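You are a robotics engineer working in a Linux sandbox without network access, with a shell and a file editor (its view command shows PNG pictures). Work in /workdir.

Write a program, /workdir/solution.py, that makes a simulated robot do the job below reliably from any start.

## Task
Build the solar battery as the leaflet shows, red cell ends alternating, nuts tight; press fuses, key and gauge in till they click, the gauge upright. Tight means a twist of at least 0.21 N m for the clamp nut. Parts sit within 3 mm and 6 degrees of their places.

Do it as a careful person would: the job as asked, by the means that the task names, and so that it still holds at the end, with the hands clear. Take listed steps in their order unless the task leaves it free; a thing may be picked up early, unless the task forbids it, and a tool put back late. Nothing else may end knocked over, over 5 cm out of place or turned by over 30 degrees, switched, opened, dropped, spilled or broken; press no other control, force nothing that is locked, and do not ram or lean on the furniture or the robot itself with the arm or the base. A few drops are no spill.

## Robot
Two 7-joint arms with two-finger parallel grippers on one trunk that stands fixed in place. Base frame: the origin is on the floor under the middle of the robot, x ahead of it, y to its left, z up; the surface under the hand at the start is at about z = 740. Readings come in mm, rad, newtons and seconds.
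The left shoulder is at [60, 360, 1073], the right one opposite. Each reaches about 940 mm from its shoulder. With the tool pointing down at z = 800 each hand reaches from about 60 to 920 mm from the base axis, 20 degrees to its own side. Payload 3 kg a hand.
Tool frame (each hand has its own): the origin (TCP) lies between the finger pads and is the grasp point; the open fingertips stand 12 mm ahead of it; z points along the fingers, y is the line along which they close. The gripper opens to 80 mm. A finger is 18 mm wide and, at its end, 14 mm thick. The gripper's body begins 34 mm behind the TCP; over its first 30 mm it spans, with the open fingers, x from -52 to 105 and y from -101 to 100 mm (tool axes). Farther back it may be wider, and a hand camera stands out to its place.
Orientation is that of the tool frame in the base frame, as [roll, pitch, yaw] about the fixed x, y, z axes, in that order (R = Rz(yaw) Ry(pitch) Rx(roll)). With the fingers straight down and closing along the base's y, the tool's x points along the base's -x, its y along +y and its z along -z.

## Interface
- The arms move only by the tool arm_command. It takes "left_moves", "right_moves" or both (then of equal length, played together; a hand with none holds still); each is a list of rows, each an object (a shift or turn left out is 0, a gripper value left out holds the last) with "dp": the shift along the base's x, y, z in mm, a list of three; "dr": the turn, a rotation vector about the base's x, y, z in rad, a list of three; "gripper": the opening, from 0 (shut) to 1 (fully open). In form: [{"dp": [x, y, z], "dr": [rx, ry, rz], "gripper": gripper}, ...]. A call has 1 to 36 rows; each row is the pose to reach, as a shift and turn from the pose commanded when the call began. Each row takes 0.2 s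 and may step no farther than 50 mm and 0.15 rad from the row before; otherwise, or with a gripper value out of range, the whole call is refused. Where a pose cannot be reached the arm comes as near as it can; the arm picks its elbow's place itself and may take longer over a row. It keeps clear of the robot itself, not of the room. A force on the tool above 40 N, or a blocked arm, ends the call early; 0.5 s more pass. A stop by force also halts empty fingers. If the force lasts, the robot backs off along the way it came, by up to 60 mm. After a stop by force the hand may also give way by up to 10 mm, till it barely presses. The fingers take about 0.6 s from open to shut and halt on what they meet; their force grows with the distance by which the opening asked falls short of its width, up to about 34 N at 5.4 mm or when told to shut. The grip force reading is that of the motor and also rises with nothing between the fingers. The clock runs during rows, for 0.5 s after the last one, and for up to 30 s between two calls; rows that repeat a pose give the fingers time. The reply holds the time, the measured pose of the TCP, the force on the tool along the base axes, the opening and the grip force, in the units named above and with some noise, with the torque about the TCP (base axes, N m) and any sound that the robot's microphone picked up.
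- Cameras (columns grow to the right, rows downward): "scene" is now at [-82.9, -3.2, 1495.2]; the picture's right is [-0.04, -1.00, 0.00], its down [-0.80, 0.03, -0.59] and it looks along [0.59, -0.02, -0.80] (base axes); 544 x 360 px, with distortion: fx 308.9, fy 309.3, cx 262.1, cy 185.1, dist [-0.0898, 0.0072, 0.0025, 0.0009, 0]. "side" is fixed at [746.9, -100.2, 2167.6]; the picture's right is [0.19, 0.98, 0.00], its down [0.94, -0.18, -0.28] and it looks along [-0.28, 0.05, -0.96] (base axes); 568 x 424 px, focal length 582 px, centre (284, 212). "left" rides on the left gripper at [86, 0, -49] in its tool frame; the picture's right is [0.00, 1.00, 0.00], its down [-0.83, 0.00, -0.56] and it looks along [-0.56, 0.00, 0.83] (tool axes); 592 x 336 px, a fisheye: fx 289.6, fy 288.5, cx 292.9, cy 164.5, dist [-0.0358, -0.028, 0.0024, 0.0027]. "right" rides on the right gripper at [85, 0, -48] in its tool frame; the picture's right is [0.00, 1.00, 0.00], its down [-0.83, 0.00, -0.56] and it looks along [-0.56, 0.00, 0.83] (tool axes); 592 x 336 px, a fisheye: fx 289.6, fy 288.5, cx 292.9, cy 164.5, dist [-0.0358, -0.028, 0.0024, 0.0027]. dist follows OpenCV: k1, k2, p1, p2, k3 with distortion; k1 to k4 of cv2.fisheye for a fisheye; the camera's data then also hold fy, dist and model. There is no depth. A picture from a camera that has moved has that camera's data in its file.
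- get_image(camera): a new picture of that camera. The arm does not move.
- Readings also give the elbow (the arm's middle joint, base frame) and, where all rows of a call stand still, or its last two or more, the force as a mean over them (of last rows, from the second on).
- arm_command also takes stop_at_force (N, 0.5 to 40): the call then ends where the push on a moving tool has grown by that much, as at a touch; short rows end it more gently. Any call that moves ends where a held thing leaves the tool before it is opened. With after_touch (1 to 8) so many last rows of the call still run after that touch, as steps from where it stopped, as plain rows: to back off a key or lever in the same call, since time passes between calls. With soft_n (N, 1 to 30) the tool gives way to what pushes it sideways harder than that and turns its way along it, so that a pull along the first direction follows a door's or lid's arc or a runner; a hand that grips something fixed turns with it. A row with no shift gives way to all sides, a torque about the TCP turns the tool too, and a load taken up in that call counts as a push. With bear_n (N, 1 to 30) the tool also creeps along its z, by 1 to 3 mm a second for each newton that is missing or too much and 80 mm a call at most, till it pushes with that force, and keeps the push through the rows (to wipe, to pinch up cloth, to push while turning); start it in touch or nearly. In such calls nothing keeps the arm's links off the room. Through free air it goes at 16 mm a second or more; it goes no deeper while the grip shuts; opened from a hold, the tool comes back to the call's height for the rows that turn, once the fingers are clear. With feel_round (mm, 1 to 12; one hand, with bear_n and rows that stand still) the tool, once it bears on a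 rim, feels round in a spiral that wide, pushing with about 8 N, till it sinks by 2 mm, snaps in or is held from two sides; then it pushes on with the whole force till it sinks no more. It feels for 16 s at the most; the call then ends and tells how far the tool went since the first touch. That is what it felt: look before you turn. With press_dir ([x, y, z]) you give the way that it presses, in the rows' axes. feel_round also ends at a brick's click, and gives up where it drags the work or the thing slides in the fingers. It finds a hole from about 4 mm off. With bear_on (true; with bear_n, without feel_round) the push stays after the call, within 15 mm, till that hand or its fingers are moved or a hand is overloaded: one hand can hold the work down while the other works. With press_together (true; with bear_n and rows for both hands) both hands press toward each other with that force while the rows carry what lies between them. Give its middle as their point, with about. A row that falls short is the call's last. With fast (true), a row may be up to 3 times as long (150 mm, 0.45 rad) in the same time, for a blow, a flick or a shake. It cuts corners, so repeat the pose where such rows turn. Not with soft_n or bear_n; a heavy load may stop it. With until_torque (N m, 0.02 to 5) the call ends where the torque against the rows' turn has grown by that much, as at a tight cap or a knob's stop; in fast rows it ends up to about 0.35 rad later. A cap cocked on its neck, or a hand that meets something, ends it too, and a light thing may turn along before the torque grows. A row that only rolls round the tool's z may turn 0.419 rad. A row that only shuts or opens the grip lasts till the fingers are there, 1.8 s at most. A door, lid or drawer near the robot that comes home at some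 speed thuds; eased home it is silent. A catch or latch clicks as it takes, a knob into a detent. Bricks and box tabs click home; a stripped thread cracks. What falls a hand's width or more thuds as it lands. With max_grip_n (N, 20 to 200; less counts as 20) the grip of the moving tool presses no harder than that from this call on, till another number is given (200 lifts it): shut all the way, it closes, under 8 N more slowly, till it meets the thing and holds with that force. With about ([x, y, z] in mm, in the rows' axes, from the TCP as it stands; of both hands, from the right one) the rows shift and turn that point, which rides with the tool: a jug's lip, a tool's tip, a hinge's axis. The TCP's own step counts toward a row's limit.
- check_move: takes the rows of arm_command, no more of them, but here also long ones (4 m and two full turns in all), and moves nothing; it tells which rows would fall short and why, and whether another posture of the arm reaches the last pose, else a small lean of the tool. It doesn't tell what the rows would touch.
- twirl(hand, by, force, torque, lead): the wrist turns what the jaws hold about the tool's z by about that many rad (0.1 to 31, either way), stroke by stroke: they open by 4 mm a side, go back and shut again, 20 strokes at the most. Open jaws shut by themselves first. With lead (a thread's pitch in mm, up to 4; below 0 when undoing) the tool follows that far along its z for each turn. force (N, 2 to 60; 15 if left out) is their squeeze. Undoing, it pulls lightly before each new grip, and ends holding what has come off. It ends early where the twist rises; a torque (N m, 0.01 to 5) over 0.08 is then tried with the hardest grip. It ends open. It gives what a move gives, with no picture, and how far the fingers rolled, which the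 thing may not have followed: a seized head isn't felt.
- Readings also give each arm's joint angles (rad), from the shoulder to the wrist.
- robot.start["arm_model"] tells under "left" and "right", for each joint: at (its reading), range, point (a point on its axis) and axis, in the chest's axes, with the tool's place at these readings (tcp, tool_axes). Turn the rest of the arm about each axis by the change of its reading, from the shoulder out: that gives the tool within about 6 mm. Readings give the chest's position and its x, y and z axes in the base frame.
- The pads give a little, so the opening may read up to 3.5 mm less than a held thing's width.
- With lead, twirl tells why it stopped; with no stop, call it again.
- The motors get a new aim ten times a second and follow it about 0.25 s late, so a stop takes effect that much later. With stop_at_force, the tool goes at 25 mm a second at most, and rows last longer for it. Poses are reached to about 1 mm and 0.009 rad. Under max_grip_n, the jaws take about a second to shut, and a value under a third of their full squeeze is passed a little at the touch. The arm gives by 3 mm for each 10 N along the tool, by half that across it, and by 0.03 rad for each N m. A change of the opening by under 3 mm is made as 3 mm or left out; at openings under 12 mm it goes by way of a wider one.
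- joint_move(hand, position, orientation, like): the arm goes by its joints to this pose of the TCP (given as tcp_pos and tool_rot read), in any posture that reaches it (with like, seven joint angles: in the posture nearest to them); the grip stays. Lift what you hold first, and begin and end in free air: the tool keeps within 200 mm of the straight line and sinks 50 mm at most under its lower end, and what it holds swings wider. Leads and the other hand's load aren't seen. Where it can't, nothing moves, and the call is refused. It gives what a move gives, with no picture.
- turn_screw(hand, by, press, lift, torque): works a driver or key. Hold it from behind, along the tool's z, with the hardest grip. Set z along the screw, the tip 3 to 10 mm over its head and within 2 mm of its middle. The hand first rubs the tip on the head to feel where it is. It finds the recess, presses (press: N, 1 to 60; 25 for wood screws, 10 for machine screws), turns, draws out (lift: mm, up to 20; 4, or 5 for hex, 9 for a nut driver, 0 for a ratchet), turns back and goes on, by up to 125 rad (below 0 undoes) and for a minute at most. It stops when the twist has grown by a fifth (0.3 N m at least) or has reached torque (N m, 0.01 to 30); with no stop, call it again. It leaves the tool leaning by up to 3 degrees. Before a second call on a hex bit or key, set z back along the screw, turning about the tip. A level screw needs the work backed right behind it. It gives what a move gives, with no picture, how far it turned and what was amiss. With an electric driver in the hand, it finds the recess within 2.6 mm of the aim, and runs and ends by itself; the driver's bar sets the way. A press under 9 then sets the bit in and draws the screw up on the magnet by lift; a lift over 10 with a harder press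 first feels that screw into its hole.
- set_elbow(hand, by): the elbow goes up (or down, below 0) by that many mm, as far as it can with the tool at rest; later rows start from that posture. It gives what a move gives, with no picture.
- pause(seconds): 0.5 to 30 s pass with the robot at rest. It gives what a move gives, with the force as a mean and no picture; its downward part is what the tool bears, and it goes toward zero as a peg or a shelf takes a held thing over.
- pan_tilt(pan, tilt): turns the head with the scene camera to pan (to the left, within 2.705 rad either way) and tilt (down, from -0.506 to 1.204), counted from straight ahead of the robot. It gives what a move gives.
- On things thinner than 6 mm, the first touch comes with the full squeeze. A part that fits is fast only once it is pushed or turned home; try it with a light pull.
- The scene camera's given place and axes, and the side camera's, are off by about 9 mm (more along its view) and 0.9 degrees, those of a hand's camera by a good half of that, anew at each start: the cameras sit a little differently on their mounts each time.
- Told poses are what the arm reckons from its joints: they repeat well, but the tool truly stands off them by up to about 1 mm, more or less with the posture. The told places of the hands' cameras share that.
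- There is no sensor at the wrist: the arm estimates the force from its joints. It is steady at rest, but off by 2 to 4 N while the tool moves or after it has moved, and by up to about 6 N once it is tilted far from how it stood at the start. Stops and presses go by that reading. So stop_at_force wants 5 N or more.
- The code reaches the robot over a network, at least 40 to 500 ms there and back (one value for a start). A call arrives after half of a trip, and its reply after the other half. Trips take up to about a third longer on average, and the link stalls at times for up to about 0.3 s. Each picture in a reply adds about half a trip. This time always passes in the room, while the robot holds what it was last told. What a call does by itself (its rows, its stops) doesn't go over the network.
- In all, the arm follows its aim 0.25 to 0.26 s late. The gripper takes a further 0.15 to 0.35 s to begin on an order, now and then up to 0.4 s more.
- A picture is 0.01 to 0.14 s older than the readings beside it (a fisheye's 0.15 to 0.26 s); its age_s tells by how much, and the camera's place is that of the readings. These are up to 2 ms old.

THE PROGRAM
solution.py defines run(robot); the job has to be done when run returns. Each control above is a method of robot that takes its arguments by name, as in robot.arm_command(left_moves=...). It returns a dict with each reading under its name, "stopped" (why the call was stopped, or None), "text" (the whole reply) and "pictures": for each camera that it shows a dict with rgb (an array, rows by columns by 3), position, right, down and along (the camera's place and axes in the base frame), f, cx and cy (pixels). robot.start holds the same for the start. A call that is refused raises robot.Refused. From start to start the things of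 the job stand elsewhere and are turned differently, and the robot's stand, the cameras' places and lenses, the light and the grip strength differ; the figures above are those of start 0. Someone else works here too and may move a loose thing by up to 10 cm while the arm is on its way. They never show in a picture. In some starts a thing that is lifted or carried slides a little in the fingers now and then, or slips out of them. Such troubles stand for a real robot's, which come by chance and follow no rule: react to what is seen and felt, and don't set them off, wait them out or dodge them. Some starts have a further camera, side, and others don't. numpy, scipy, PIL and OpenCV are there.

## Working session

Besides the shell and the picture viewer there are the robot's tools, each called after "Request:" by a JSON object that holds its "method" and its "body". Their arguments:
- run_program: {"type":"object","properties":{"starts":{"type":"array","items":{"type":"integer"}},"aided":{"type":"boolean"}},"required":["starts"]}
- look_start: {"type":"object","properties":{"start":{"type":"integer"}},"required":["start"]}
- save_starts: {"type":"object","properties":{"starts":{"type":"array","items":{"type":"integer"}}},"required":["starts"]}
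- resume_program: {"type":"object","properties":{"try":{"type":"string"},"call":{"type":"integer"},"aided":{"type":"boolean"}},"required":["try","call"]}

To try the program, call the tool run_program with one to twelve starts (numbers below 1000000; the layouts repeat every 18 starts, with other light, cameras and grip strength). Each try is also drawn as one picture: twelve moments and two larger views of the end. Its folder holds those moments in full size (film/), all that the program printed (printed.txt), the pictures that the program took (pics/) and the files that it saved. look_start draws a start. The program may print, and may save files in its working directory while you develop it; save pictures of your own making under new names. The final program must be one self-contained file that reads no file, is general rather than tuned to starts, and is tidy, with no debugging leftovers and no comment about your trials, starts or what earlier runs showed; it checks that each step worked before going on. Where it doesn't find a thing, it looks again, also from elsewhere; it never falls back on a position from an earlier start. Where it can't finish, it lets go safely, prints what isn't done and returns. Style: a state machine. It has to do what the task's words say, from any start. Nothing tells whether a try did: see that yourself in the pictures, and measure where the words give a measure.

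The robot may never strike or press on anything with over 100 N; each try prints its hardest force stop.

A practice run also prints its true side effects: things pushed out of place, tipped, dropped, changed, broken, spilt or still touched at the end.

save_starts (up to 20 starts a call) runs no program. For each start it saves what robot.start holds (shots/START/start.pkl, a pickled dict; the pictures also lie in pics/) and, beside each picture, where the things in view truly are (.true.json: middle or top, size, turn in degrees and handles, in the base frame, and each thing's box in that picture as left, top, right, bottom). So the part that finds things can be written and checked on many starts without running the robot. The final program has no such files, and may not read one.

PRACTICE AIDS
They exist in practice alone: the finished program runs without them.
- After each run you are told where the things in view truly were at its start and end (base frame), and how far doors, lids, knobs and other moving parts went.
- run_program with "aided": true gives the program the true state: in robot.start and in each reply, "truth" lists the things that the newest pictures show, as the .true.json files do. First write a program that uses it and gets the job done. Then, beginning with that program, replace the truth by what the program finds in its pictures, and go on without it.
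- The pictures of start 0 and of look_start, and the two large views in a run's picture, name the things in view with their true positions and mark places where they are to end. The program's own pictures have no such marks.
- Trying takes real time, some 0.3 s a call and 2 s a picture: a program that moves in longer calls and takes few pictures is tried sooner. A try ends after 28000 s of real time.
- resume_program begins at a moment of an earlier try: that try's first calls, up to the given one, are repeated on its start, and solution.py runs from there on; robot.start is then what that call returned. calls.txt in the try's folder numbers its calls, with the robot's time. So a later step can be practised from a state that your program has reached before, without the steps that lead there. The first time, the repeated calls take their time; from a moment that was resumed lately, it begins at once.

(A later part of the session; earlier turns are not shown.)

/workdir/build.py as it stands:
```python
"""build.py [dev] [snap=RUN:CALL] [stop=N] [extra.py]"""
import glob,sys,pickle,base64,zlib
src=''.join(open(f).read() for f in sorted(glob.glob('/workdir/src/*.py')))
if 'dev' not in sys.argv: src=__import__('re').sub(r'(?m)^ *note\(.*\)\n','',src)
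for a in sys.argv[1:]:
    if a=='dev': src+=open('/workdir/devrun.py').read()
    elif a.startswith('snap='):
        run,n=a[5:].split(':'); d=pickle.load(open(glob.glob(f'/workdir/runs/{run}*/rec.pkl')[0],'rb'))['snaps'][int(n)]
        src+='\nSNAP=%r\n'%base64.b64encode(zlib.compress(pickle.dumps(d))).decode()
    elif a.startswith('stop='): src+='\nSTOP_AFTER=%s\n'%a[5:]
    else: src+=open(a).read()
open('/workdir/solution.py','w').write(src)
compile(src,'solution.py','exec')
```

```bash
cd /workdir && cat src/d_vision.py
```

```text
# ---------------------------------------------------------------- pictures

def ramp(value, zero, one):
    return np.clip((value - zero) / (one - zero), 0, 1)


def band(value, a, b, c, d):
    return ramp(value, a, b) * ramp(value, d, c)


class Lens:
    """What is learnt about one camera: how it truly sits on its mount, and how it shows the table's green."""

    def __init__(self):
        self.mount = np.zeros(6)
        self.greens = []

    def balance(self, rgb):
        hue, saturation, value = cv2.split(cv2.cvtColor(rgb, cv2.COLOR_RGB2HSV))
        table = (hue > 38) & (hue < 80) & (saturation > 35) & (value > 30) & (value < 215)
        if table.mean() > 0.08 or not self.greens:
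            self.greens.append(np.median(rgb[table], 0) if table.any() else np.array([92.0, 110.0, 84.0]))
        cast = np.median([g / g[1] for g in self.greens], 0)
        return np.array([0.835, 1.0, 0.765]) / cast * 110 / np.median([g[1] for g in self.greens])


class View:
    """A picture and the camera that took it. hands are the (pose, opening) of the hands that may hide things."""

    def __init__(self, picture, lens, hands=()):
        self.lens = lens
        self.image = (picture["rgb"] * lens.balance(picture["rgb"])).astype(np.float32)
        u, _, vt = np.linalg.svd(np.array([picture["right"], picture["down"], picture["along"]], float).T)
        self.told = pose(picture["position"], u @ vt)
        self.focal = np.array([picture["f"], picture.get("fy", picture["f"])], float)
        self.centre = np.array([picture["cx"], picture["cy"]], float)
        self.dist = np.array(picture.get("dist", np.zeros(5)), float)
        self.fisheye = picture.get("model") == "fisheye"
        self.hulls = []
        for T, opening in hands:
            own = length(apply(T, CAMERA_PLACE) - self.eye) < 30
            if own or length(T[:3, 3] - self.eye) < 400 or not self.fisheye:
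                self.hulls += [(hull.placed(T, opening), hull) for hull in ([*FINGERS, PALM] if own else HAND)]

    @property
    def T(self):
        return self.told @ pose(self.lens.mount[:3], rot(self.lens.mount[3:]))

    @property
    def eye(self):
        return apply(self.told, self.lens.mount[:3])

    def project(self, points):
        """Pixels of the points; those outside the lens's field fall far outside the picture."""
        q = apply(inv(self.T), points)
        k, radius = self.dist, length(q[..., :2])
        off_axis = np.arctan2(radius, q[..., 2])
        if self.fisheye:
            t2 = off_axis ** 2
            bent = off_axis * (1 + t2 * (k[0] + t2 * (k[1] + t2 * (k[2] + t2 * k[3]))))
            m = q[..., :2] * (bent / np.maximum(radius, 1e-9))[..., None]
        else:
            x, y = (q[..., i] / np.maximum(q[..., 2], 1) for i in (0, 1))
            r2 = x * x + y * y
            g = 1 + r2 * (k[0] + r2 * (k[1] + r2 * k[4]))
            m = np.stack([x * g + 2 * k[2] * x * y + k[3] * (r2 + 2 * x * x),
                          y * g + k[2] * (r2 + 2 * y * y) + 2 * k[3] * x * y], -1)
        return np.where((off_axis < 0.98)[..., None], m * self.focal + self.centre, -1000.0)

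    def slopes(self, points):
        """The points' pixels, and how these change per mm along each base axis."""
        pixels = self.project(points + np.vstack([np.zeros(3), 0.01 * np.eye(3)])[:, None])
        return pixels[0], np.moveaxis(pixels[1:] - pixels[0], 0, -1) / 0.01

    def inside(self, pixels, border=3):
        rows, columns = self.image.shape[:2]
        return np.all((pixels > border) & (pixels < [columns - 1 - border, rows - 1 - border]), -1)

    def sees(self, points, things=(), margin=1.5):
        """Which points are in the picture and hidden neither by a hand nor by one of the things."""
        seen, eye = self.inside(self.project(points)), self.eye
        if not seen.any():
            return seen
        middle = points[seen].mean(0)
        extent, way = length(points[seen] - middle).max() + margin, middle - eye

        def in_the_way(centre, radius):
            t = min(max((centre - eye) @ way / (way @ way), 0), 1)
            return math.dist(centre, eye + t * way) < radius + extent * min(1, 1.3 * t + 0.2)

        for T, hull in self.hulls:
            if in_the_way(apply(T, hull.middle), hull.radius):
                seen[seen] = ~hull.hides(apply(inv(T), points[seen]), apply(inv(T), eye), margin)
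        for thing in things:
            if in_the_way(thing.middle, thing.shape.radius):
                seen[seen] = ~thing.hides(points[seen], eye)
        return seen

    def covered(self, things, colours=None):
        """The pixels that the hands and the things take up; if colours are given, only their pieces in those."""
        mask = np.zeros(self.image.shape[:2], np.uint8)
        clouds = [apply(thing.T, wire) for thing in things for colour, wire in thing.shape.wires
                  if colours is None or colour in colours]
        clouds += [apply(T, hull.skin) for T, hull in self.hulls if hull is not PALM]
        for cloud in clouds:
            pixels = self.project(cloud)
            pixels = np.rint(pixels[pixels[:, 0] > -1000]).astype(np.int32)
            if len(pixels) > 2:
                cv2.fillConvexPoly(mask, cv2.convexHull(pixels), 1)
        return cv2.dilate(mask, np.ones((5, 5), np.uint8)) > 0

    @cached_property
    def colours(self):
        """For each pixel, how well it fits each of COLOURS, from 0 to 255."""
        rgb = cv2.GaussianBlur(self.image, (0, 0), 0.7)
        hue = (cv2.cvtColor(rgb, cv2.COLOR_RGB2HSV)[..., 0] + 60) % 360 - 60
        value = rgb.max(-1)
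        depth = (value - rgb.min(-1)) / (value + 10)
        green = (rgb[..., 1] - (rgb[..., 0] + rgb[..., 2]) / 2) / (value + 50)
        plain = ramp(depth * (value + 10) / (value + 25), 0.27, 0.19) * ramp(green, 0.085, 0.055)
        glare = ramp(value, 130, 150)  # In glare, yellow turns pale and greenish.
        fits = {"table": band(hue, 68, 82, 165, 185) * ramp(green, 0.045, 0.08),
                "red": band(hue, -35, -22, 9, 15) * ramp(depth, 0.22, 0.36),
                "orange": band(hue, 9, 15, 36, 44) * ramp(depth, 0.4, 0.54),
                "yellow": band(hue, 32, 39, 54 + 22 * glare, 60 + 22 * glare) * ramp(depth + 0.12 * glare, 0.38, 0.52),
                "lime": band(hue, 38, 45, 72, 82) * ramp(depth, 0.3, 0.42),
                "blue": band(hue, 180, 195, 240, 255) * ramp(depth, 0.26, 0.4),
                "wood": band(hue, 8, 15, 38, 48) * band(depth, 0.18, 0.28, 0.58, 0.7),
                "black": np.maximum(plain * ramp(value, 95, 70), ramp(value, 58, 40) * ramp(depth, 0.45, 0.35)),
                "grey": plain * band(value, 25, 45, 150, 185),
                "white": plain * ramp(value, 95, 135),
                "brass": band(hue, 12, 22, 65, 80) * ramp(depth, 0.15, 0.3),
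                "metal": plain * ramp(value, 45, 75)}
        return (255 * np.stack([fits[colour] for colour in COLOURS])).astype(np.uint8)

    @cached_property
    def ridges(self):
        """For each pixel, the edges near it: a complex number whose angle is twice that of their normal."""
        rgb = cv2.GaussianBlur(self.image, (0, 0), 0.7)
        rise = cv2.Sobel(rgb, -1, 1, 0, scale=0.125) + 1j * cv2.Sobel(rgb, -1, 0, 1, scale=0.125)
        doubled = np.sum(rise ** 2, -1) / (25 + 0.25 * rgb.mean(-1)) ** 2
        doubled *= ramp(np.sqrt(np.abs(doubled)), 0.05, 0.3) / (np.abs(doubled) + 1e-9)
        return ndimage.gaussian_filter(doubled, 1.0).astype(np.complex64)

    def index(self, pixels):
        rows, columns = self.image.shape[:2]
        return tuple(np.clip(pixels[..., k] + 0.5, 0, size - 1).astype(int) for k, size in ((1, rows), (0, columns)))

    def likeness(self, pixels, paints):
        """How well the pixels fit the colours of these numbers, from 0 to 1."""
        return self.colours[(paints, *self.index(pixels))] / 255.0

    def sample(self, pixels):
        flat = pixels.reshape(len(pixels), -1, 2).astype(np.float32)
        colours = cv2.remap(self.image, flat, None, cv2.INTER_CUBIC, borderMode=cv2.BORDER_REPLICATE)
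        return colours.reshape(*pixels.shape[:-1], 3)


# ---------------------------------------------------------------- poses from edges

@dataclass
class Edges:
    """A model's edge points in one view: how far off the picture's edges lie, in pixels across each edge."""
    points: np.ndarray
    slope: np.ndarray
    offset: np.ndarray
    trust: np.ndarray


def edge_points(view, shape, T, others):
    """The shape's edge points that the view should show, with their pixels, slopes and directions in the picture."""
    local, tangents = shape.contours(apply(inv(T), view.eye))
    points = apply(T, local)
    seen = view.sees(points + 0.5 * unit(view.eye - points), others)
    points, tangents = points[seen], tangents[seen] @ T[:3, :3].T
    pixels, slopes = view.slopes(points)
    along, scale = np.einsum("nij,nj->ni", slopes, tangents), np.abs(slopes).max((1, 2), initial=0)
    keep = (length(along) > 0.25 * scale) & (scale < 20)
    return points[keep], pixels[keep], slopes[keep], unit(along[keep])


def ridge_match(shape, T, views, others, shifts, most=300):
    """For each shift of the pose, how well the shape's edges lie near like edges of the pictures."""
    total, count = np.zeros(len(shifts)), 1
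    for view in views:
        points, pixels, slopes, along = edge_points(view, shape, T, others)
        k = thinned(np.arange(len(points)), most)
        near = view.ridges[view.index(pixels[k] + moved(slopes[k], shifts))]
        total, count = total - (near @ (along[k] @ [1, -1j]) ** 2).real, count + len(k)
    return total / count


def moved(slopes, shifts):
    """How far each of the shifts takes each point in the picture."""
    return (shifts @ slopes.reshape(-1, 3).T).reshape(len(shifts), -1, 2)


def thinned(items, most):
    if len(items) <= most:
        return items
    return items[np.unique((np.arange(most) * 0.61803 % 1 * len(items)).astype(int))]


def snapped(shape, T, views, others, shifts, turns):
    """The best by its edges among the pose's shifts and turns about the vertical."""
    poses = [turned(T, Z * turn, apply(T, shape.middle)) for turn in turns]
    scores = np.array([ridge_match(shape, P, views, others, shifts) for P in poses])
    turn, shift = np.unravel_index(scores.argmax(), scores.shape)
    return shifted(poses[turn], shifts[shift])


def find_edges(view, shape, T, others, reach):
    """Looks up to reach pixels to both sides of each edge point that the view should show."""
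    points, pixels, slopes, along = edge_points(view, shape, T, others)
    if len(points) < 3:
        return Edges(np.zeros((0, 3)), np.zeros((0, 3)), np.zeros(0), np.zeros(0))
    across = along[:, ::-1] * [1, -1]
    steps = np.arange(-round(2 * reach) - 3, round(2 * reach) + 4) / 2
    grid = (pixels[:, None, None] + steps[:, None, None] * across[:, None, None]
            + np.array([-1.0, 0.0, 1.0])[:, None] * along[:, None, None])
    profile = ndimage.gaussian_filter1d(view.sample(grid).mean(2), 0.8, axis=1, mode="nearest")
    change = length(profile[:, 2:] - profile[:, :-2])
    before, here, after, steps = change[:, :-2], change[:, 1:-1], change[:, 2:], steps[2:-2]
    contrast = here / (25 + 0.25 * profile[:, 2:-2].mean(-1))
    merit = np.sqrt(contrast) * np.exp(-0.5 * (steps / (0.8 * reach)) ** 2) * ((here >= before) & (here > after))
    pick = np.arange(len(points)), merit.argmax(1)
    bend = np.minimum(before[pick] - 2 * here[pick] + after[pick], -1e-6)
    offset = steps[pick[1]] + 0.5 * np.clip(0.5 * (before[pick] - after[pick]) / bend, -0.5, 0.5)
    trust = ramp(contrast[pick], 0.06, 0.35) * (merit[pick] > 0)
    return Edges(points, np.einsum("ni,nij->nj", across, slopes), offset, trust)


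def weights(edges, reach):
    """Edges that lie far off count less, and so do those down at the table, where shadows pass for edges."""
    clear = 0.05 + ramp(edges.points[:, 2] - TABLE_Z, 1.5, 4)
    return edges.trust * clear / (1 + (edges.offset / (0.3 * reach)) ** 2) ** 2


@dataclass
class Leeway:
    """How far a pose may be from what was expected: shifts along and turns about some axes."""
    shift: tuple
    turn: tuple
    axes: np.ndarray = field(default_factory=lambda: np.eye(3))

    def stiffness(self):
        frame = np.kron(np.eye(2), self.axes)
        return frame @ np.diag(1 / np.square([*self.shift, *self.turn])) @ frame.T


STANDING = Leeway((30, 30, 0.15), (0.001, 0.001, 0.5))
LOOSE = Leeway((10, 10, 4), (0.2, 0.2, 0.3))
MOUNT_SPREAD = np.array([8, 8, 15, 0.02, 0.02, 0.02])
UNCALIBRATED = Leeway((30, 30, 10), (0.01, 0.01, 0.5))


def pose_rows(edges, middle):
    return np.hstack([edges.slope, np.cross(edges.points - middle, edges.slope)])


def pose_error(shape, T, expected):
    return np.r_[apply(T, shape.middle) - apply(expected, shape.middle), rotvec(T @ inv(expected))]


def nudged(shape, T, step):
    return shifted(turned(T, step[3:], apply(T, shape.middle)), step[:3])


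def fit(shape, expected, views, leeway, others=(), reaches=(5, 4, 3, 2, 2, 1.5, 1.5)):
    """The pose near the expected one at which the shape's edges lie best on those in the views."""
    T, stiffness = expected, leeway.stiffness()
    for reach in reaches:
        normal, pull = stiffness.copy(), -stiffness @ pose_error(shape, T, expected)
        for view in views:
            edges = find_edges(view, shape, T, others, reach)
            rows = pose_rows(edges, apply(T, shape.middle))
            weighted = rows.T * weights(edges, reach)
            normal += weighted @ rows
            pull += weighted @ edges.offset
        T = nudged(shape, T, np.linalg.solve(normal, pull))
    return T


def edge_match(shape, T, views, others=()):
    """The share of the shape's edge points in sight that lie on an edge of the picture, and their number."""
    found = [find_edges(view, shape, T, others, 2) for view in views]
    hits = np.concatenate([[], *(e.trust * np.exp(-0.5 * (e.offset / 0.7) ** 2) for e in found)])
    return hits.sum() / max(len(hits), 1), len(hits)


def calibrate(lens, views, things, reaches):
    """Fits a camera's mount together with the standing things that its views show."""
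    starts, n = [thing.T for thing in things], len(things)
    mount_stiffness = np.diag(1 / MOUNT_SPREAD ** 2)
    for reach in reaches:
        normal, pull = np.zeros((6 * n + 6, 6 * n + 6)), np.zeros(6 * n + 6)
        normal[:6, :6], pull[:6] = mount_stiffness, -mount_stiffness @ lens.mount
        for k, (thing, start) in enumerate(zip(things, starts)):
            own = np.arange(6 * k + 6, 6 * k + 12)
            stiffness = Leeway((30, 30, 0.5), (0.001, 0.001, 0.5)).stiffness()
            normal[np.ix_(own, own)] += stiffness
            pull[own] -= stiffness @ pose_error(thing.shape, thing.T, start)
            for view in views:
                edges = find_edges(view, thing.shape, thing.T, [t for t in things if t is not thing], reach)
                of_mount = -pose_rows(edges, view.eye) @ np.kron(np.eye(2), view.told[:3, :3])
                rows, used = np.hstack([of_mount, pose_rows(edges, thing.middle)]), np.r_[0:6, own]
                weighted = rows.T * weights(edges, reach)
                normal[np.ix_(used, used)] += weighted @ rows
                pull[used] += weighted @ edges.offset
        step = np.linalg.solve(normal, pull)
        lens.mount = lens.mount + step[:6]
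        for k, thing in enumerate(things):
            thing.T = nudged(thing.shape, thing.T, step[6 * k + 6:6 * k + 12])


# ---------------------------------------------------------------- poses from colour

def colour_match(shape, T, views, others=(), shifts=np.zeros((1, 3)), most=260):
    """For each shift of the pose: the pixels that have the shape's colours, and the pixels that it covers."""
    good, covered = np.zeros(len(shifts)), 0.0
    for view in views:
        eye = apply(inv(T), view.eye)
        facing = np.sum(unit(eye - shape.skin) * shape.normal, 1)
        k = thinned(np.flatnonzero(facing > 0.1), most)
        stride = np.sum(facing > 0.1) / max(len(k), 1)
        k = k[~shape.hides(shape.skin[k] + 0.3 * shape.normal[k], eye)]
        points = apply(T, shape.skin[k] + 0.3 * shape.normal[k])
        seen = view.sees(points, others)
        if seen.any():
            k, points = k[seen], points[seen]
            pixels, slopes = view.slopes(points)
            area = stride * shape.area[k] * facing[k] * (view.focal[0] / length(points - view.eye)) ** 2
            good += view.likeness(pixels + moved(slopes, shifts), shape.paint[k]) @ area
            covered += area.sum()
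    return good, covered


def resting(shape, axes, at, level):
    """The pose in which the shape, turned so, lies on a level with its middle over a point."""
    T = pose(axes=axes)
    return shifted(T, [*(at[:2] - apply(T, shape.middle)[:2]), level - apply(T, shape.hull)[:, 2].min()])


def placements(shape, rest, at, level, views, others, radius, turns):
    """The shape in one of its rests at each turn about the vertical, shifted to where its colours fit best.

    It is not shifted into another thing of its colour.
    """
    stride = max(radius / 5, 1.5)
    shifts = lattice(*[np.arange(-radius, radius + 0.1, stride)] * 2, [0])
    middles, found = apply(resting(shape, rest, at, level), shape.middle) + shifts, []
    taken = sum(thing.shape.distance(apply(inv(thing.T), middles)) < 0.4 * np.min(shape.high - shape.low)
                for thing in others if thing.shape.colour == shape.colour)
    for turn in turns:
        T = resting(shape, rot(Z * turn) @ rest, at, level)
        good, covered = colour_match(shape, T, views, others, shifts)
        good = np.where(taken, 0, good)
        found.append((2 * good.max() - covered, shifted(T, shifts[good.argmax()])))
    return found


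def find_case(view):
    """The case's rough pose, from its grey deck and dark pockets amid the table; None if the view doesn't show it."""
    grid = lattice(np.arange(200, 950, 5.0), np.arange(-500, 550, 5.0), [TABLE_Z + 36])
    pixels = view.project(grid)
    maps = {c: (view.likeness(pixels, COLOURS.index(c)) * view.inside(pixels)).reshape(150, -1)
            for c in ("table", "grey", "black")}
    maps["pocket"], maps["around"] = maps["black"] * (1 - maps["grey"] / 2), 1 - np.maximum(maps["grey"], maps["black"])
    around = lattice(*[np.arange(-200, 201, 5.0)] * 2, [0])
    guesses = []
    for turn in np.arange(-0.8, 0.81, 0.08):
        x, y, _ = (around @ rot(Z * turn)).T
        body = (np.abs(x + 38) < 75) & (np.abs(y) < 125)
        pockets = (np.abs(x) < 27) & (np.abs(y) < 80)
        zones = {"grey": body & ~pockets, "pocket": pockets, "around": ~body & (np.abs(x + 45) < 110) & (np.abs(y) < 150)}
        score = np.prod([cv2.filter2D(maps[c], -1, zone.reshape(81, 81) / zone.sum()) for c, zone in zones.items()], 0)
        guesses.append((score.max(), pose([*grid[score.argmax(), :2], TABLE_Z], rot(Z * turn))))
    T = max(guesses, key=lambda guess: guess[0])[1]
    shifts = lattice(*[np.arange(-24, 25, 3.0)] * 2, np.arange(-18, 19, 6.0))
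    T = snapped(CASE, T, [view], (), shifts, np.arange(-0.2, 0.21, 0.025))
    T = fit(CASE, T, [view], UNCALIBRATED, reaches=(3, 3, 2, 2, 2))
    match, count = edge_match(CASE, T, [view])
    return T if match > 0.45 and count > 300 else None


def calibrate_on_case(lens, views):
    """Finds how a hand camera sits on its mount, from views of the case from several sides. Returns its pose.

    One pose has to suit all the views nearly as well as each is suited by its own.
    """
    lens.mount = np.zeros(6)
    deck = lattice((-113, -38, 37), (-125, 0, 125), (DECK,))
    sightings = {view: T for view in views if (T := find_case(view)) is not None}
    if len(sightings) < 3:
        raise Trouble("the hand's camera doesn't show the case")
    alone = np.mean([edge_match(CASE, T, [view])[0] for view, T in sightings.items()])
    marks = {view: deck[unit(apply(T, deck) - view.eye) @ view.T[:3, 2] > 0.7] for view, T in sightings.items()}
    pixels = np.vstack([view.project(apply(T, marks[view])) for view, T in sightings.items()])

    def standing(p):
        return pose([p[6], p[7], TABLE_Z], rot(Z * p[8]))

    def misfit(p):
        lens.mount = p[:6]
        off = np.vstack([view.project(apply(standing(p), marks[view])) for view in sightings]) - pixels
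        return np.r_[np.clip(off, -200, 200).ravel(), p[:6] / MOUNT_SPREAD]

    start = np.r_[np.zeros(6), np.median([[*T[:2, 3], heading(T)] for T in sightings.values()], 0)]
    best = least_squares(misfit, start, loss="soft_l1", x_scale=np.r_[MOUNT_SPREAD, 10, 10, 0.02]).x
    lens.mount, case = best[:6], Thing(CASE, standing(best))
    calibrate(lens, views, [case], (3, 3, 2, 2, 1.5, 1.5, 1.5))
    together = np.mean([edge_match(CASE, case.T, [view])[0] for view in sightings])
    note('calibration', len(sightings), alone, together)
    if together < 0.8 * alone:
        raise Trouble("the views of the case don't agree")
    return case.T
```

```bash
cd /workdir && python3 build.py dev stop=2 && cat src/g_finder.py src/e_arm.py
```

```text
# ---------------------------------------------------------------- finding things

CHART_STEP = 5.0
CHART_X, CHART_Y = np.arange(150, 1000, CHART_STEP), np.arange(-750, 850, CHART_STEP)
LOOKALIKES = {"red": {"red", "orange"}, "orange": {"red", "orange", "wood", "brass"}, "blue": {"blue"},
              "yellow": {"yellow", "lime", "brass"}, "lime": {"yellow", "lime"}, "black": {"black", "grey", "metal", None}}


class Chart:
    """What a set of views shows on the table beside the known things."""

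    def __init__(self, views, things, on_table=None):
        self.views, self.things = views, list(things)
        self.open = [~view.covered(things) for view in views]
        self.on_table = self.table_top() if on_table is None else on_table

    def greenness(self):
        """For each point of the chart, how much it looks like the table, and how well it is seen."""
        found = self.votes(lattice(CHART_X, CHART_Y, [TABLE_Z]), [COLOURS.index("table")], self.open)
        return [chart.reshape(len(CHART_X), -1) for chart in found]

    def table_top(self):
        """Which points of the chart are on the table and not behind the leaflet."""
        points = lattice(CHART_X, CHART_Y, [TABLE_Z])
        green = points[ndimage.binary_opening(self.greenness()[0] > 0.6, iterations=2).ravel(), :2]
        outline = ConvexHull(green, qhull_options="QJ").equations if len(green) > 3 else np.array([[0, 0, 1.0]])
        on_table = (points[:, :2] @ outline[:, :2].T + outline[:, 2]).max(1) < -3
        for leaflet in (thing for thing in self.things if thing.shape is LEAFLET):
            local = apply(inv(leaflet.T), points)
            on_table &= (local[:, 2] > 0) | (np.abs(local[:, 1]) > LEAFLET.high[1] + 8)
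        return on_table

    def clutter(self):
        """Which points of the chart are taken up by things that are too broad for parts."""
        green, weight = self.greenness()
        core = ndimage.distance_transform_edt((green < 0.35) & (weight > 0.5) & self.on_table.reshape(green.shape))
        return ndimage.binary_dilation(core * CHART_STEP > 40, iterations=12).ravel()

    def votes(self, points, paints, masks):
        """How far the views agree that the points have one of these colours, and the weight of the views at each point."""
        total, weight = np.zeros(len(points)), np.full(len(points), 0.2)
        for view, unexplained in zip(self.views, masks):
            distance = length(points - view.eye)
            near = np.flatnonzero(distance < 520)
            pixels = view.project(points[near])
            index = view.index(pixels)
            share = view.inside(pixels) * unexplained[index] * np.minimum(300 / distance[near], 1.5) ** 2
            total[near] += share * np.max([view.colours[paint][index] for paint in paints], 0) / 255
            weight[near] += share
        return total / weight, weight

    def spots(self, shape, rest, count, masks, levels=TABLE_Z):
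        """The places at which the views show most of the shape's colours, if it lies on these levels."""
        lying = apply(resting(shape, rest, np.zeros(3), TABLE_Z), shape.hull)
        extent = np.ptp(lying, axis=0)
        points = lattice(CHART_X, CHART_Y, [max(0.6 * extent[2], extent[2] - 40)]) + np.outer(levels, Z)
        painted = np.bincount(shape.paint, shape.area, len(COLOURS)) * [colour != "metal" for colour in COLOURS]
        chart = self.votes(points, np.flatnonzero(painted > 0.05 * shape.area.sum()), masks)[0].reshape(len(CHART_X), -1)
        inner, outer = (ndimage.gaussian_filter(chart, size / CHART_STEP).ravel()
                        for size in (0.25 * extent[:2].min(), 0.8 * extent[:2].max()))
        chart = (inner - outer) * self.on_table
        found, least = [], max(0.15, 0.35 * chart.max())
        while len(found) < count and chart.max() > least:
            found.append(points[chart.argmax()])
            chart[length(points - found[-1]) < 6 + 0.6 * extent[:2].max()] = 0
        return found

    def near(self, point):
        return best_views(self.views, point, self.things, 4) or self.views[-4:]

    def standing(self, shape, count):
        """Candidates for things of a shape that stand on the table as they usually do."""
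        return [examine(shape, shape.rests[0], at, TABLE_Z, near, self.things)
                for at in self.spots(shape, shape.rests[0], count + (2 if shape.radius > 50 else 4), self.open)
                if (near := best_views(self.views, at, self.things, 4))]

    def tumbled(self, shape, count):
        """Candidates for things of a shape that lie any way: also on other things, or propped up by them."""
        masks = [~view.covered(self.things, LOOKALIKES.get(shape.colour)) for view in self.views]
        bases = [thing for thing in self.things if thing.shape is not LEAFLET and thing.shape.radius > 1.5 * shape.radius]
        tops, found = level_at(lattice(CHART_X, CHART_Y, [0]), bases), []
        for k, rest in enumerate(shape.rests):
            for at in self.spots(shape, rest, count + 2, masks, tops):
                top = float(level_at(at, self.things))
                levels = {TABLE_Z, top} | ({TABLE_Z + RACK_FLOOR} if shape is INSULATOR and k == 0 and top > TABLE_Z else set())
                for level in levels:
                    found.append(examine(shape, rest, at, level, self.near([*at[:2], top + 10]), self.things))
                    found[-1].quality -= 0.04 * (k > 0)
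        found.sort(key=lambda thing: -thing.quality)
        if found and found[min(count, len(found)) - 1].quality < 0.75:
            found += [propped(thing, self.near(thing.middle + 10 * Z), self.things) for thing in found[:count + 5]]
        return found

    def is_doubtful(self, thing, quality):
        """Whether a known thing is loose and the views bear it out less well than that."""
        others = [other for other in self.things if other is not thing]
        views = best_views(self.views, thing.middle, others, 4)
        return not thing.fixed and judged(thing.shape, thing.T, views, others).quality < quality - 0.1

    def take(self, pool, wanted, least=0.5):
        """Adds the best of the candidates to the known things, as far as they are wanted and there is room for them.

        A known thing has to make room if it seems to have been pushed away.
        """
        wanted = list(wanted)
        for thing in sorted(pool, key=lambda thing: -thing.quality):
            if thing.quality > least and thing.shape in wanted:
                rivals = [other for other in self.things if overlap(thing, other)]
                if all(rival not in pool and self.is_doubtful(rival, thing.quality) for rival in rivals):
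                    wanted.remove(thing.shape)
                    self.things = [other for other in self.things if other not in rivals] + [thing]
        self.open = [~view.covered(self.things) for view in self.views]

    def find(self, wanted):
        self.take([thing for shape, count in Counter(wanted).items() for thing in self.standing(shape, count)], wanted)

    def find_again(self, wanted, guesses):
        """Finds things that may lie any way. guesses are things as they may well be."""
        pool = [settled(guess, self.near(guess.middle + guess.shape.radius * Z), self.things)
                for guess in guesses if guess.shape in wanted]
        self.take(pool + [thing for shape, count in Counter(wanted).items() for thing in self.tumbled(shape, count)], wanted)


def best_views(views, point, things, count):
    """The nearest views that show a point, from different sides."""
    point = np.asarray(point)
    showing = [view for view in views if view.sees(point[None], things)[0] and view.inside(view.project(point), 12)]
    chosen = []
    while showing and len(chosen) < count:
        chosen.append(min(showing, key=lambda view: length(view.eye - point) * (1 + sum(
            0.5 * ramp(angle(view.eye - point, other.eye - point), 0.5, 0) for other in chosen))))
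        showing.remove(chosen[-1])
    return chosen


def judged(shape, T, views, things):
    """The thing at this pose, with how well the views bear it out, from 0 to 1."""
    good, covered = colour_match(shape, T, views, things)
    match, count = edge_match(shape, T, views, things)
    return Thing(shape, T, quality=math.sqrt(good[0] / (covered + 20) * match * count / (count + 6)))


def turns_of(shape, rest, step):
    """The turns about the vertical that give the shape, in this rest, a different look."""
    upright = abs(rest[2, 2]) > 0.99
    if upright and not shape.folds:
        return [0.0]
    return np.arange(0, 2 * PI / (shape.folds if upright else 1) - 1e-6, step)


def examine(shape, rest, at, level, views, things):
    """The shape at the pose near a place that suits the views best, when it lies in this rest."""
    step, radius = float(np.clip(9 / shape.radius, 0.08, PI / 10)), float(np.clip(0.7 * shape.radius, 12, 70))
    rough = sorted(placements(shape, rest, at, level, views, things, radius, turns_of(shape, rest, step)),
                   key=lambda placement: -placement[0])
    rival = next((T for _, T in rough if length(rotvec(T @ inv(rough[0][1]))) > 1), None)
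    found = []
    for T in [rough[0][1]] + [rival] * (rival is not None):
        reach = np.arange(-3, 3.1) * max(1.0, radius / 15)
        turns = np.arange(-3, 4) * step / 2 if len(rough) > 1 else [0.0]
        T = snapped(shape, T, views, things, lattice(reach, reach, [0]), turns)
        found.append(judged(shape, fit(shape, T, views, STANDING, things, (3, 2, 2, 1.5)), views, things))
    return max(found, key=lambda thing: thing.quality)


def settled(guess, views, things):
    """The thing at the pose near a guess, or a little over it, that suits the views best."""
    shifts = lattice(*[np.arange(-4, 4.1, 2)] * 2, np.arange(-2, 13, 2))
    T = snapped(guess.shape, guess.T, views, things, shifts, [0.0])
    thing = judged(guess.shape, fit(guess.shape, T, views, Leeway((3, 3, 3), (0.05, 0.05, 0.1)), things), views, things)
    return replace(thing, fitted=guess.fitted, quality=thing.quality + 0.03)


def propped(rough, views, things):
    """The thing at the pose, tilted any way from a rough one, that suits the views best."""
    shape, T = rough.shape, rough.T
    for turn, axis in itertools.product((0.4, 0.3, 0.2, 0.15, 0.1), (X, Y, Z)):
        shifts = lattice(*[np.arange(-2, 3) * turn * shape.radius / 4] * 3)
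        poses = [turned(T, axis * turn * k, apply(T, shape.middle)) for k in (0, -1, 1)]
        matches = [colour_match(shape, P, views, things, shifts) for P in poses]
        scores = np.array([2 * good - covered for good, covered in matches])
        best, shift = np.unravel_index((scores - 0.01 * abs(scores.max()) * length(shifts)).argmax(), scores.shape)
        T = shifted(poses[best], shifts[shift])
    T = fit(shape, fit(shape, T, views, LOOSE, things), views, LOOSE, things)
    if shape is INSULATOR and T[2, 2] < 0:
        T = turned(T, T[:3, 0] * PI, apply(T, shape.middle))
    if not shape.folds and abs(T[2, 2]) < 0.9:
        T = T @ pose(axes=rot(Z * math.atan2(-T[2, 1], -T[2, 0])))
    thing = judged(shape, T, views, things)
    return replace(thing, quality=thing.quality - 0.07 - 0.05 * max(0, TABLE_Z - 1.5 - foot_of(thing)))


def is_gone(thing, view, others):
    """Whether the view shows the bare table where the thing should be."""
    points, paints = apply(thing.T, thinned(thing.shape.skin, 200)), thinned(thing.shape.paint, 200)
    seen, pixels = view.sees(points, others), view.project(points)
    bare = view.likeness(pixels, COLOURS.index("table")) - view.likeness(pixels, paints)
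    return seen.mean() > 0.5 and bare[seen].mean() > 0.7


def juts_out(thing, view, others):
    """How much of a seam round the thing shows its colour, where the view should show nothing of that colour."""
    shape = thing.shape
    seam = apply(thing.T, shape.middle + 1.25 * (thinned(shape.hull, 600) - shape.middle))
    pixels = view.project(seam[view.sees(seam, others)])
    pixels = pixels[~view.covered([thing, *others], LOOKALIKES[shape.colour])[view.index(pixels)]]
    return view.likeness(pixels, COLOURS.index(shape.colour)).sum() / (len(pixels) + 20)


def in_fingers(part, tool, view):
    """A held part's pose: between the pads as before, unless the view shows that it has slid down or rolled."""
    shape, closing = part.shape, tool[:3, 1]
    firm = fit(shape, part.T, [view], Leeway((0.3, 1, 0.05), (0.002, 0.002, 0.002), tool[:3, :3]), (), (5, 3, 2, 1.5, 1.5))
    fall = unit(closing * closing[2] - Z)
    shifts = np.outer(np.arange(2, 12.1), fall)
    poses = [turned(firm, closing * turn, tool[:3, 3]) for turn in (0, -0.03, 0.03, -0.06, 0.06)]
    scores = np.array([ridge_match(shape, T, [view], (), shifts) for T in poses])
    turn, shift = np.unravel_index(scores.argmax(), scores.shape)
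    leeway = Leeway((0.3, 1, 2), (0.002, 0.02, 0.002), np.array([np.cross(closing, fall), closing, fall]).T)
    slid = fit(shape, shifted(poses[turn], shifts[shift]), [view], leeway, (), (3, 2, 1.5, 1.5))
    drop = pose_error(shape, slid, firm)[:3] @ fall
    gain = judged(shape, slid, [view], ()).quality - judged(shape, firm, [view], ()).quality
    T = slid if drop > 2 and gain > 0.15 else firm
    rolled = dial_upward(T, [view], ()) if shape is GAUGE and part.upright else T
    note("in hand", getattr(view, "n", 0), pose_error(shape, inv(tool) @ T, inv(tool) @ part.T)[:3].round(1), "roll", np.degrees(length(rotvec(rolled @ inv(T)))), judged(shape, firm, [view], ()).quality, gain, "SLID" * bool(drop > 2 and gain > 0.15))
    return rolled if 0.04 < length(rotvec(rolled @ inv(T))) < 0.45 else T


def overlap(a, b):
    """Whether two things can't both be where they seem to be."""
    in_slot = a.shape is INSULATOR and b.shape in (RACK, CASE) and abs(a.T[2, 1]) < 0.3
    if in_slot or a.fitted and (b.fitted or b.shape is CASE):
        return False
    thinnest = np.min([thing.shape.high - thing.shape.low for thing in (a, b)])
    return things_gap(a, b) < (-6 if b.shape is CASE else -3) or length(a.middle - b.middle) < thinnest / 2 + 6


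def find_leaflet(views, case):
    """The leaflet, which leans back behind the case."""
    T = resting(LEAFLET, LEAFLET.rests[0], apply(case.T, [245, 0, 0]), TABLE_Z)
    views = sorted(views, key=lambda view: -view.sees(apply(T, LEAFLET.skin[::9])).sum())[:8]
    for step in (20, 8):
        shifts = lattice([0], np.arange(-6, 7) * step, [0])
        T = shifted(T, shifts[colour_match(LEAFLET, T, views, [case], shifts)[0].argmax()])
        T = snapped(LEAFLET, T, views, [case], lattice(*[np.arange(-7, 8) * 3] * 2, [0]), np.arange(-4, 5) * step / 500)
    return judged(LEAFLET, fit(LEAFLET, T, views, STANDING, [case]), views, [case])


def dial_ink(x, y):
    """How much red, green and blue the print takes from the gauge's dial: ticks, needle and lettering."""
    radius, bearing = np.hypot(x + 2.4, y), np.arctan2(y, x + 2.4)
    ticks = sum(ramp(radius * np.abs(bearing - tick), 1.8, 0) for tick in np.linspace(-PI / 3, PI / 3, 9))
    ticks, red = ticks * band(radius, 9.6, 11.2, 12.8, 14.4), bearing > 0.65
    black = (ramp(radius * np.abs(wrap(bearing - PI / 3)), 1.8, 0) * ramp(radius, 11, 9.4)
             + 0.5 * band(x, -10.3, -8.8, -7, -5.5) * ramp(np.abs(y), 7.6, 6.1))
    return black[..., None] + ticks[..., None] * np.where(red[..., None], [-0.5, 1.5, 1.5], [1.3, 0.2, 1.1])


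def dial_upward(T, views, things):
    """The gauge's pose turned so that x points up its dial: to the middle of the scale, away from the lettering."""
    turns = np.radians(np.arange(360))
    bearing, radius = np.meshgrid(turns, np.arange(2, 14, 0.5), indexing="ij")
    face = np.stack([radius * np.cos(bearing), radius * np.sin(bearing), np.full(radius.shape, GAUGE.high[2])], -1)
    ink, score = np.fft.rfft(dial_ink(face[..., 0], face[..., 1]), axis=0).conj(), np.zeros(len(turns))
    for view in views:
        seen = view.sees(apply(T, face.reshape(-1, 3)), things).reshape(radius.shape)
        if seen.mean() > 0.6:
            matches, eye = [], apply(inv(T), view.eye) - GAUGE.high * Z
            for shift in lattice(*[np.arange(-1.2, 1.3, 0.4)] * 2, [0]):
                colours = view.sample(view.project(apply(T, face + shift)))
                dark = 1 - colours / np.percentile(colours[seen], 80, axis=0)
                dark = (dark - dark[seen].mean(0)) * (seen * radius)[..., None]
                matches.append(np.fft.irfft(np.sum(ink * np.fft.rfft(dark, axis=0), (1, 2))))
            score += np.max(matches, 0) * eye[2] ** 2 / length(eye) ** 3
    return T @ pose(axes=rot(Z * turns[score.argmax()]))


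def head_found(T, views, things):
    """The cell's pose turned end for end, or about its length, if its red and black caps are seen that way."""
    poses = [turned(T, T[:3, :3] @ turn, apply(T, Z * 51)) for turn in (0 * X, PI * X, PI * Y, PI * Z)]
    shifts = np.outer(np.arange(-2, 3), T[:3, 2])
    matches = [colour_match(CELL_HEAD, P, views, things, shifts, 600) for P in poses]
    return poses[np.argmax([2 * good.max() - covered + 15 * (P is poses[0]) for P, (good, covered) in zip(poses, matches)])]


def oriented(thing, views, things):
    """The thing's pose, with the turns settled that its outline leaves open."""
    if thing.shape is GAUGE and thing.upright:
        return dial_upward(thing.T, views, things)
    return head_found(thing.T, views, things) if thing.shape is CELL else thing.T


# ---------------------------------------------------------------- an arm

ROW_SHIFT, ROW_TURN, MOST_ROWS = 45.0, 0.135, 36
WRIST_RADIUS, GIVE = 62.0, 0.33


def yaw_and_tilt(T):
    """A tool's orientation as a turn about the vertical from DOWN, followed by a tilt."""
    tilt = swing(-Z, T[:3, 2])
    return heading(rot(-tilt) @ T[:3, :3] @ DOWN), tilt


def between(A, B, winding=0, shift=ROW_SHIFT, turn=ROW_TURN):
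    """Evenly spaced tool poses after A up to B; winding adds full turns about the vertical."""
    (yaw_a, tilt_a), (yaw_b, tilt_b) = yaw_and_tilt(A), yaw_and_tilt(B)
    yaw, way = wrap(yaw_b - yaw_a) + 2 * PI * winding, B[:3, 3] - A[:3, 3]
    lean = max(length(tilt_a), length(tilt_b))
    swept = math.hypot(yaw, length(tilt_b - tilt_a)) * (1 + 0.25 * lean)
    n = max(1, math.ceil(length(way) / shift), math.ceil(swept / turn))
    return [pose(A[:3, 3] + way * t, rot(tilt_a + (tilt_b - tilt_a) * t) @ rot(Z * (yaw_a + yaw * t)) @ DOWN)
            for t in np.arange(1, n + 1) / n]


class Arm:
    def __init__(self, robot, name):
        self.robot, self.name, self.side = robot, name, 1 if name == "left" else -1
        model = robot.start["arm_model"][name]
        chest = pose(robot.start["chest position"], np.array(robot.start["chest axes"]).T)
        self.zero, self.limits = np.array(model["at"]), np.array(model["range"])
        self.pivots, self.axes = apply(chest, model["point"]), unit(model["axis"]) @ chest[:3, :3].T
        self.home = chest @ pose(model["tcp"], np.array(model["tool_axes"]).T)
        self.lens = Lens()
        self.held = self.grip = self.in_hand = None
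        self.clicks = 0
        self.read(robot.start)
        ready = pose([460, 360 * self.side, 1075], DOWN)
        course = self.course(self.joints, self.T, ready)
        self.ready = (course[1], ready) if course else (self.joints, self.T)

    def read(self, reply):
        own = {key[len(self.name) + 1:]: value for key, value in reply.items() if key.startswith(self.name + "_")}
        self.T = pose(own["tcp_pos"], Rotation.from_euler("xyz", own["tool_rot"]).as_matrix())
        self.joints, self.opening = np.array(own["joint angles"]), own["grip_width"]
        self.force, self.torque = np.array(own["contact_force"]), np.array(own["torque"])
        self.text = reply["text"]
        self.clicks += any(line.startswith("heard") and ("snap" in line or "click" in line) for line in self.text.split("\n"))
        if self.held:
            self.held.T = self.T @ self.in_hand

    def chain(self, joints):
        """The tool's pose at these joint angles, a point on each joint's axis, and the axes."""
        R, at, pivots, axes = np.eye(3), np.zeros(3), [], []
        for pivot, axis, turn in zip(self.pivots, self.axes, joints - self.zero):
            pivots.append(R @ pivot + at)
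            axes.append(R @ axis)
            R = R @ rot(axis * turn)
            at = pivots[-1] - R @ pivot
        return pose(at, R) @ self.home, np.array(pivots), np.array(axes)

    def wrist(self, joints):
        """The middles of balls that hold the wrist and the near half of the forearm, which bulges toward the other arm."""
        T, pivots, axes = self.chain(joints)
        crank = np.linspace(pivots[5], apply(T, -Z * 215), 3)
        forearm = np.linspace(pivots[5], (pivots[5] + pivots[3]) / 2, 5)
        return np.vstack([crank, forearm + 45 * axes[5], forearm - 45 * axes[5], forearm[:3] - 85 * self.side * axes[5]])

    def follow(self, joints, poses):
        """The joint angles after moving through the poses, or None if one is out of comfortable reach."""
        spare = np.array([0.15, 0.15, 0.15, 0.08, 0.15, 0.1, 0.25])
        low, high = np.minimum(self.limits[:, 0] + spare, joints), np.maximum(self.limits[:, 1] - spare, joints)
        low[3] = min(0.6, joints[3])
        for goal in poses:
            for _ in range(8):
                T, pivots, axes = self.chain(joints)
                error = np.r_[(goal[:3, 3] - T[:3, 3]) / 300, cv2.Rodrigues(goal[:3, :3] @ T[:3, :3].T)[0][:, 0]]
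                if length(error) < 0.01:
                    break
                jacobian = np.hstack([np.cross(axes, T[:3, 3] - pivots) / 300, axes]).T
                step = jacobian.T @ np.linalg.solve(jacobian @ jacobian.T + 0.002 * np.eye(6), error)
                joints = np.clip(joints + step, low, high)
            else:
                return None
        return joints

    def course(self, joints, A, B):
        """The winding by which the tool gets from A to B, and the joint angles there; None if there is no way."""
        turn = wrap(yaw_and_tilt(B)[0] - yaw_and_tilt(A)[0])
        for winding in (0, -int(np.sign(turn))):
            wrist = joints[6] + self.side * (turn + 2 * PI * winding)
            if self.limits[6, 0] - 1.5 < wrist < self.limits[6, 1] + 1.5:
                there = self.follow(joints, between(A, B, winding, 150, 0.5))
                if there is not None:
                    return winding, there
        return None

    def play(self, poses, opening=None, **options):
        """Moves through the poses. Returns why the robot stopped early, or None."""
        while poses:
            turns = np.cumsum([length(rotvec(b @ inv(a))) for a, b in zip([self.T] + poses, poses)])
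            n = min(MOST_ROWS, int(np.searchsorted(turns, 3.0)))
            rows = [{"dp": (T[:3, 3] - self.T[:3, 3]).tolist(), "dr": rotvec(T @ inv(self.T)).tolist()} for T in poses[:n]]
            if opening is not None:
                rows[0]["gripper"] = float(np.clip(opening / FULL_OPENING, 0, 1))
            reply = self.robot.arm_command(**{self.name + "_moves": rows}, **options)
            self.read(reply)
            if reply["stopped"] or "out of reach" in self.text:
                return reply["stopped"] or "out of reach"
            if "leant on" in self.text and rows[-1]["dp"][2] < -1:
                return "it leant on something"
            poses = poses[n:] and between(self.T, poses[n]) + poses[n + 1:]
        return None

    def travel(self, poses, opening=None):
        """Moves through free air and comes to rest."""
        stopped = self.play(poses + poses[-1:], opening)
        if stopped or length(self.T[:3, 3] - poses[-1][:3, 3]) > 12:
            raise Trouble(f"the {self.name} arm was stopped: {stopped or 'it fell short'}")

    def line(self, goal, opening=None, shift=ROW_SHIFT):
        self.travel(between(self.T, goal, shift=shift), opening)

    def usual_posture(self):
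        """The joint angles that the planner expects at the tool's pose, if the arm has drifted away from them."""
        course = self.course(*self.ready, self.T)
        return course[1] if course and np.abs(course[1] - self.joints).max() > 0.35 else None

    def take_posture(self, joints, T):
        """Goes by the joints to a pose, in the posture nearest to these angles, if the robot allows it."""
        orientation = Rotation.from_matrix(T[:3, :3]).as_euler("xyz")
        with suppress(self.robot.Refused):
            self.read(self.robot.joint_move(hand=self.name, position=T[:3, 3].tolist(),
                                            orientation=orientation.tolist(), like=joints.tolist()))

    def unwound(self, spare):
        """The tool's pose, rolled as far as it takes to have the last joint that far from its ends."""
        roll = np.clip(self.joints[6], self.limits[6, 0] + spare, self.limits[6, 1] - spare) - self.joints[6]
        return turned(self.T, self.chain(self.joints)[2][6] * roll, self.T[:3, 3])

    def fingers(self, opening):
        """Opens or shuts the fingers and waits for them."""
        self.play([self.T] * 3, opening)

    def let_go(self, opening):
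        self.held = self.grip = None
        self.fingers(opening)

    def touch(self, goal, force, step):
        """Goes slowly to a goal, or till it touches something. Tells whether it did."""
        return bool(self.play(between(self.T, goal, shift=step) + [goal], stop_at_force=force))

    def press(self, force, rows=6, **options):
        """Pushes straight down with a force, and eases off again."""
        self.play([self.T] * rows, bear_n=force, press_dir=[0, 0, -1], **options)
        self.play([shifted(self.T, Z * GIVE * max(0.0, self.force[2] - 2))] * 2)

    def twirl(self, by, torque):
        """Screws down what stands between the fingers. Tells whether the torque was reached."""
        reply = self.robot.twirl(hand=self.name, by=by, force=20, torque=torque, lead=PITCH)
        self.read(reply)
        return "torque asked" in (reply["stopped"] or "")

    def wring(self, by):
        """Grips as hard as it can and screws down by a further angle."""
        self.fingers(0)
        self.play([turned(self.T, -Z * turn, self.T[:3, 3]) for turn in [*fenced(0, by, 0.04), by]])

    def has_lost(self):
        """Whether the fingers have closed over the place of what they held."""
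        return self.opening < (4 if self.grip.rough else self.grip.width - 5)
```

Request:
{"method": "run_program", "body": {"starts": [155]}}

```text
start 155: the program ran to its end; ended at 258 s after 147 calls; force stops 0; side effects: none; picture: runs/047_start155/film.png
truly, at the start (base frame, mm): battery cell middle [627.0, 479.0, 798.0], turned -175.0 degrees; battery cell middle [369.0, 360.0, 798.0], turned 148.0 degrees; battery cell middle [445.0, 627.0, 798.0], turned 154.0 degrees; battery cell middle [614.0, 328.0, 798.0], turned 85.0 degrees; insulating plate middle [463.0, 523.0, 782.0], turned -90.0 degrees; copper link middle [337.0, -48.0, 749.0], turned 18.0 degrees; insulating plate middle [463.0, 478.0, 782.0], turned -90.0 degrees; copper link middle [452.0, -186.0, 749.0], turned -44.0 degrees; insulating plate middle [463.0, 433.0, 782.0], turned -90.0 degrees; copper link middle [269.0, -251.0, 749.0], turned -90.0 degrees; red terminal middle [434.0, -26.0, 761.0], turned -93.0 degrees; black terminal middle [424.0, -121.0, 761.0], turned -151.0 degrees; pressure plate middle [342.0, 128.0, 746.0], turned 92.0 degrees; clamp nut middle [509.0, -292.0, 748.0], turned -163.0 degrees; clamp nut middle [572.0, -281.0, 748.0], turned -43.0 degrees; red fuse middle [342.0, -124.0, 744.0], turned 176.0 degrees
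truly, at the end (base frame, mm): battery cell middle [627.0, 479.0, 798.0], turned -175.0 degrees; battery cell middle [369.0, 360.0, 798.0], turned 148.0 degrees; battery cell middle [445.0, 627.0, 798.0], turned 154.0 degrees; battery cell middle [614.0, 328.0, 798.0], turned 85.0 degrees; insulating plate middle [463.0, 523.0, 782.0], turned -90.0 degrees; copper link middle [337.0, -48.0, 749.0], turned 18.0 degrees; insulating plate middle [463.0, 478.0, 782.0], turned -90.0 degrees; copper link middle [452.0, -186.0, 749.0], turned -44.0 degrees; insulating plate middle [463.0, 433.0, 782.0], turned -90.0 degrees; copper link middle [269.0, -251.0, 749.0], turned -90.0 degrees; red terminal middle [434.0, -26.0, 761.0], turned -93.0 degrees; black terminal middle [424.0, -121.0, 761.0], turned -151.0 degrees; pressure plate middle [342.0, 128.0, 746.0], turned 92.0 degrees; clamp nut middle [509.0, -292.0, 748.0], turned -163.0 degrees; clamp nut middle [572.0, -281.0, 748.0], turned -43.0 degrees; red fuse middle [440.0, 248.0, 777.0], turned 89.0 degrees
STOP at call 147
not done: yellow fuse, key, gauge, insulating plate, insulating plate, insulating plate, cell, cell, cell, cell, link, link, link, red terminal, black terminal, pressure plate, nut, nut
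calls 147 cpu 39 done 2 troubles []
```

```bash
cd /workdir && sed -n 120,150p runs/046_start155/calls.txt | cut -c1-220; ls runs/046_start155; grep -n "FUSE" src/b_models.py; sed -n '/^def fuse/,/^$/p' src/b_models.py
```

```text
120 223.2 s arm_command
121 223.2 s get_image
122 226.7 s arm_command
123 226.8 s get_image
124 234.7 s arm_command
125 234.8 s get_image
126 236.1 s arm_command
127 236.2 s get_image
128 237.4 s arm_command
129 239.7 s arm_command
130 239.8 s get_image
131 241.7 s arm_command
132 241.8 s get_image
133 243.7 s arm_command
134 251.5 s arm_command
135 252.3 s arm_command
136 252.4 s get_image
137 256.9 s arm_command
138 257.0 s get_image
139 258.4 s arm_command
140 258.4 s get_image
141 269.8 s arm_command
142 272.1 s arm_command
143 273.7 s arm_command
144 275.2 s arm_command
145 282.3 s arm_command
146 283.3 s arm_command
147 285.1 s joint_move
148 288.7 s arm_command
calls.txt
film
film.png
pics
printed.txt
solution.py
222:FUSE_Y = {"red": 98.0, "blue": 52.0, "yellow": 6.0}
235:    *[patch(4, 23, DECK, "black", (SOCKET_X, y)) for y in FUSE_Y.values()],
236:    *[patch(13, 40, DECK, colour, (SOCKET_X - 23, y)) for colour, y in FUSE_Y.items()],
246:FUSES = {colour: Shape(
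252:    for colour in FUSE_Y}
```

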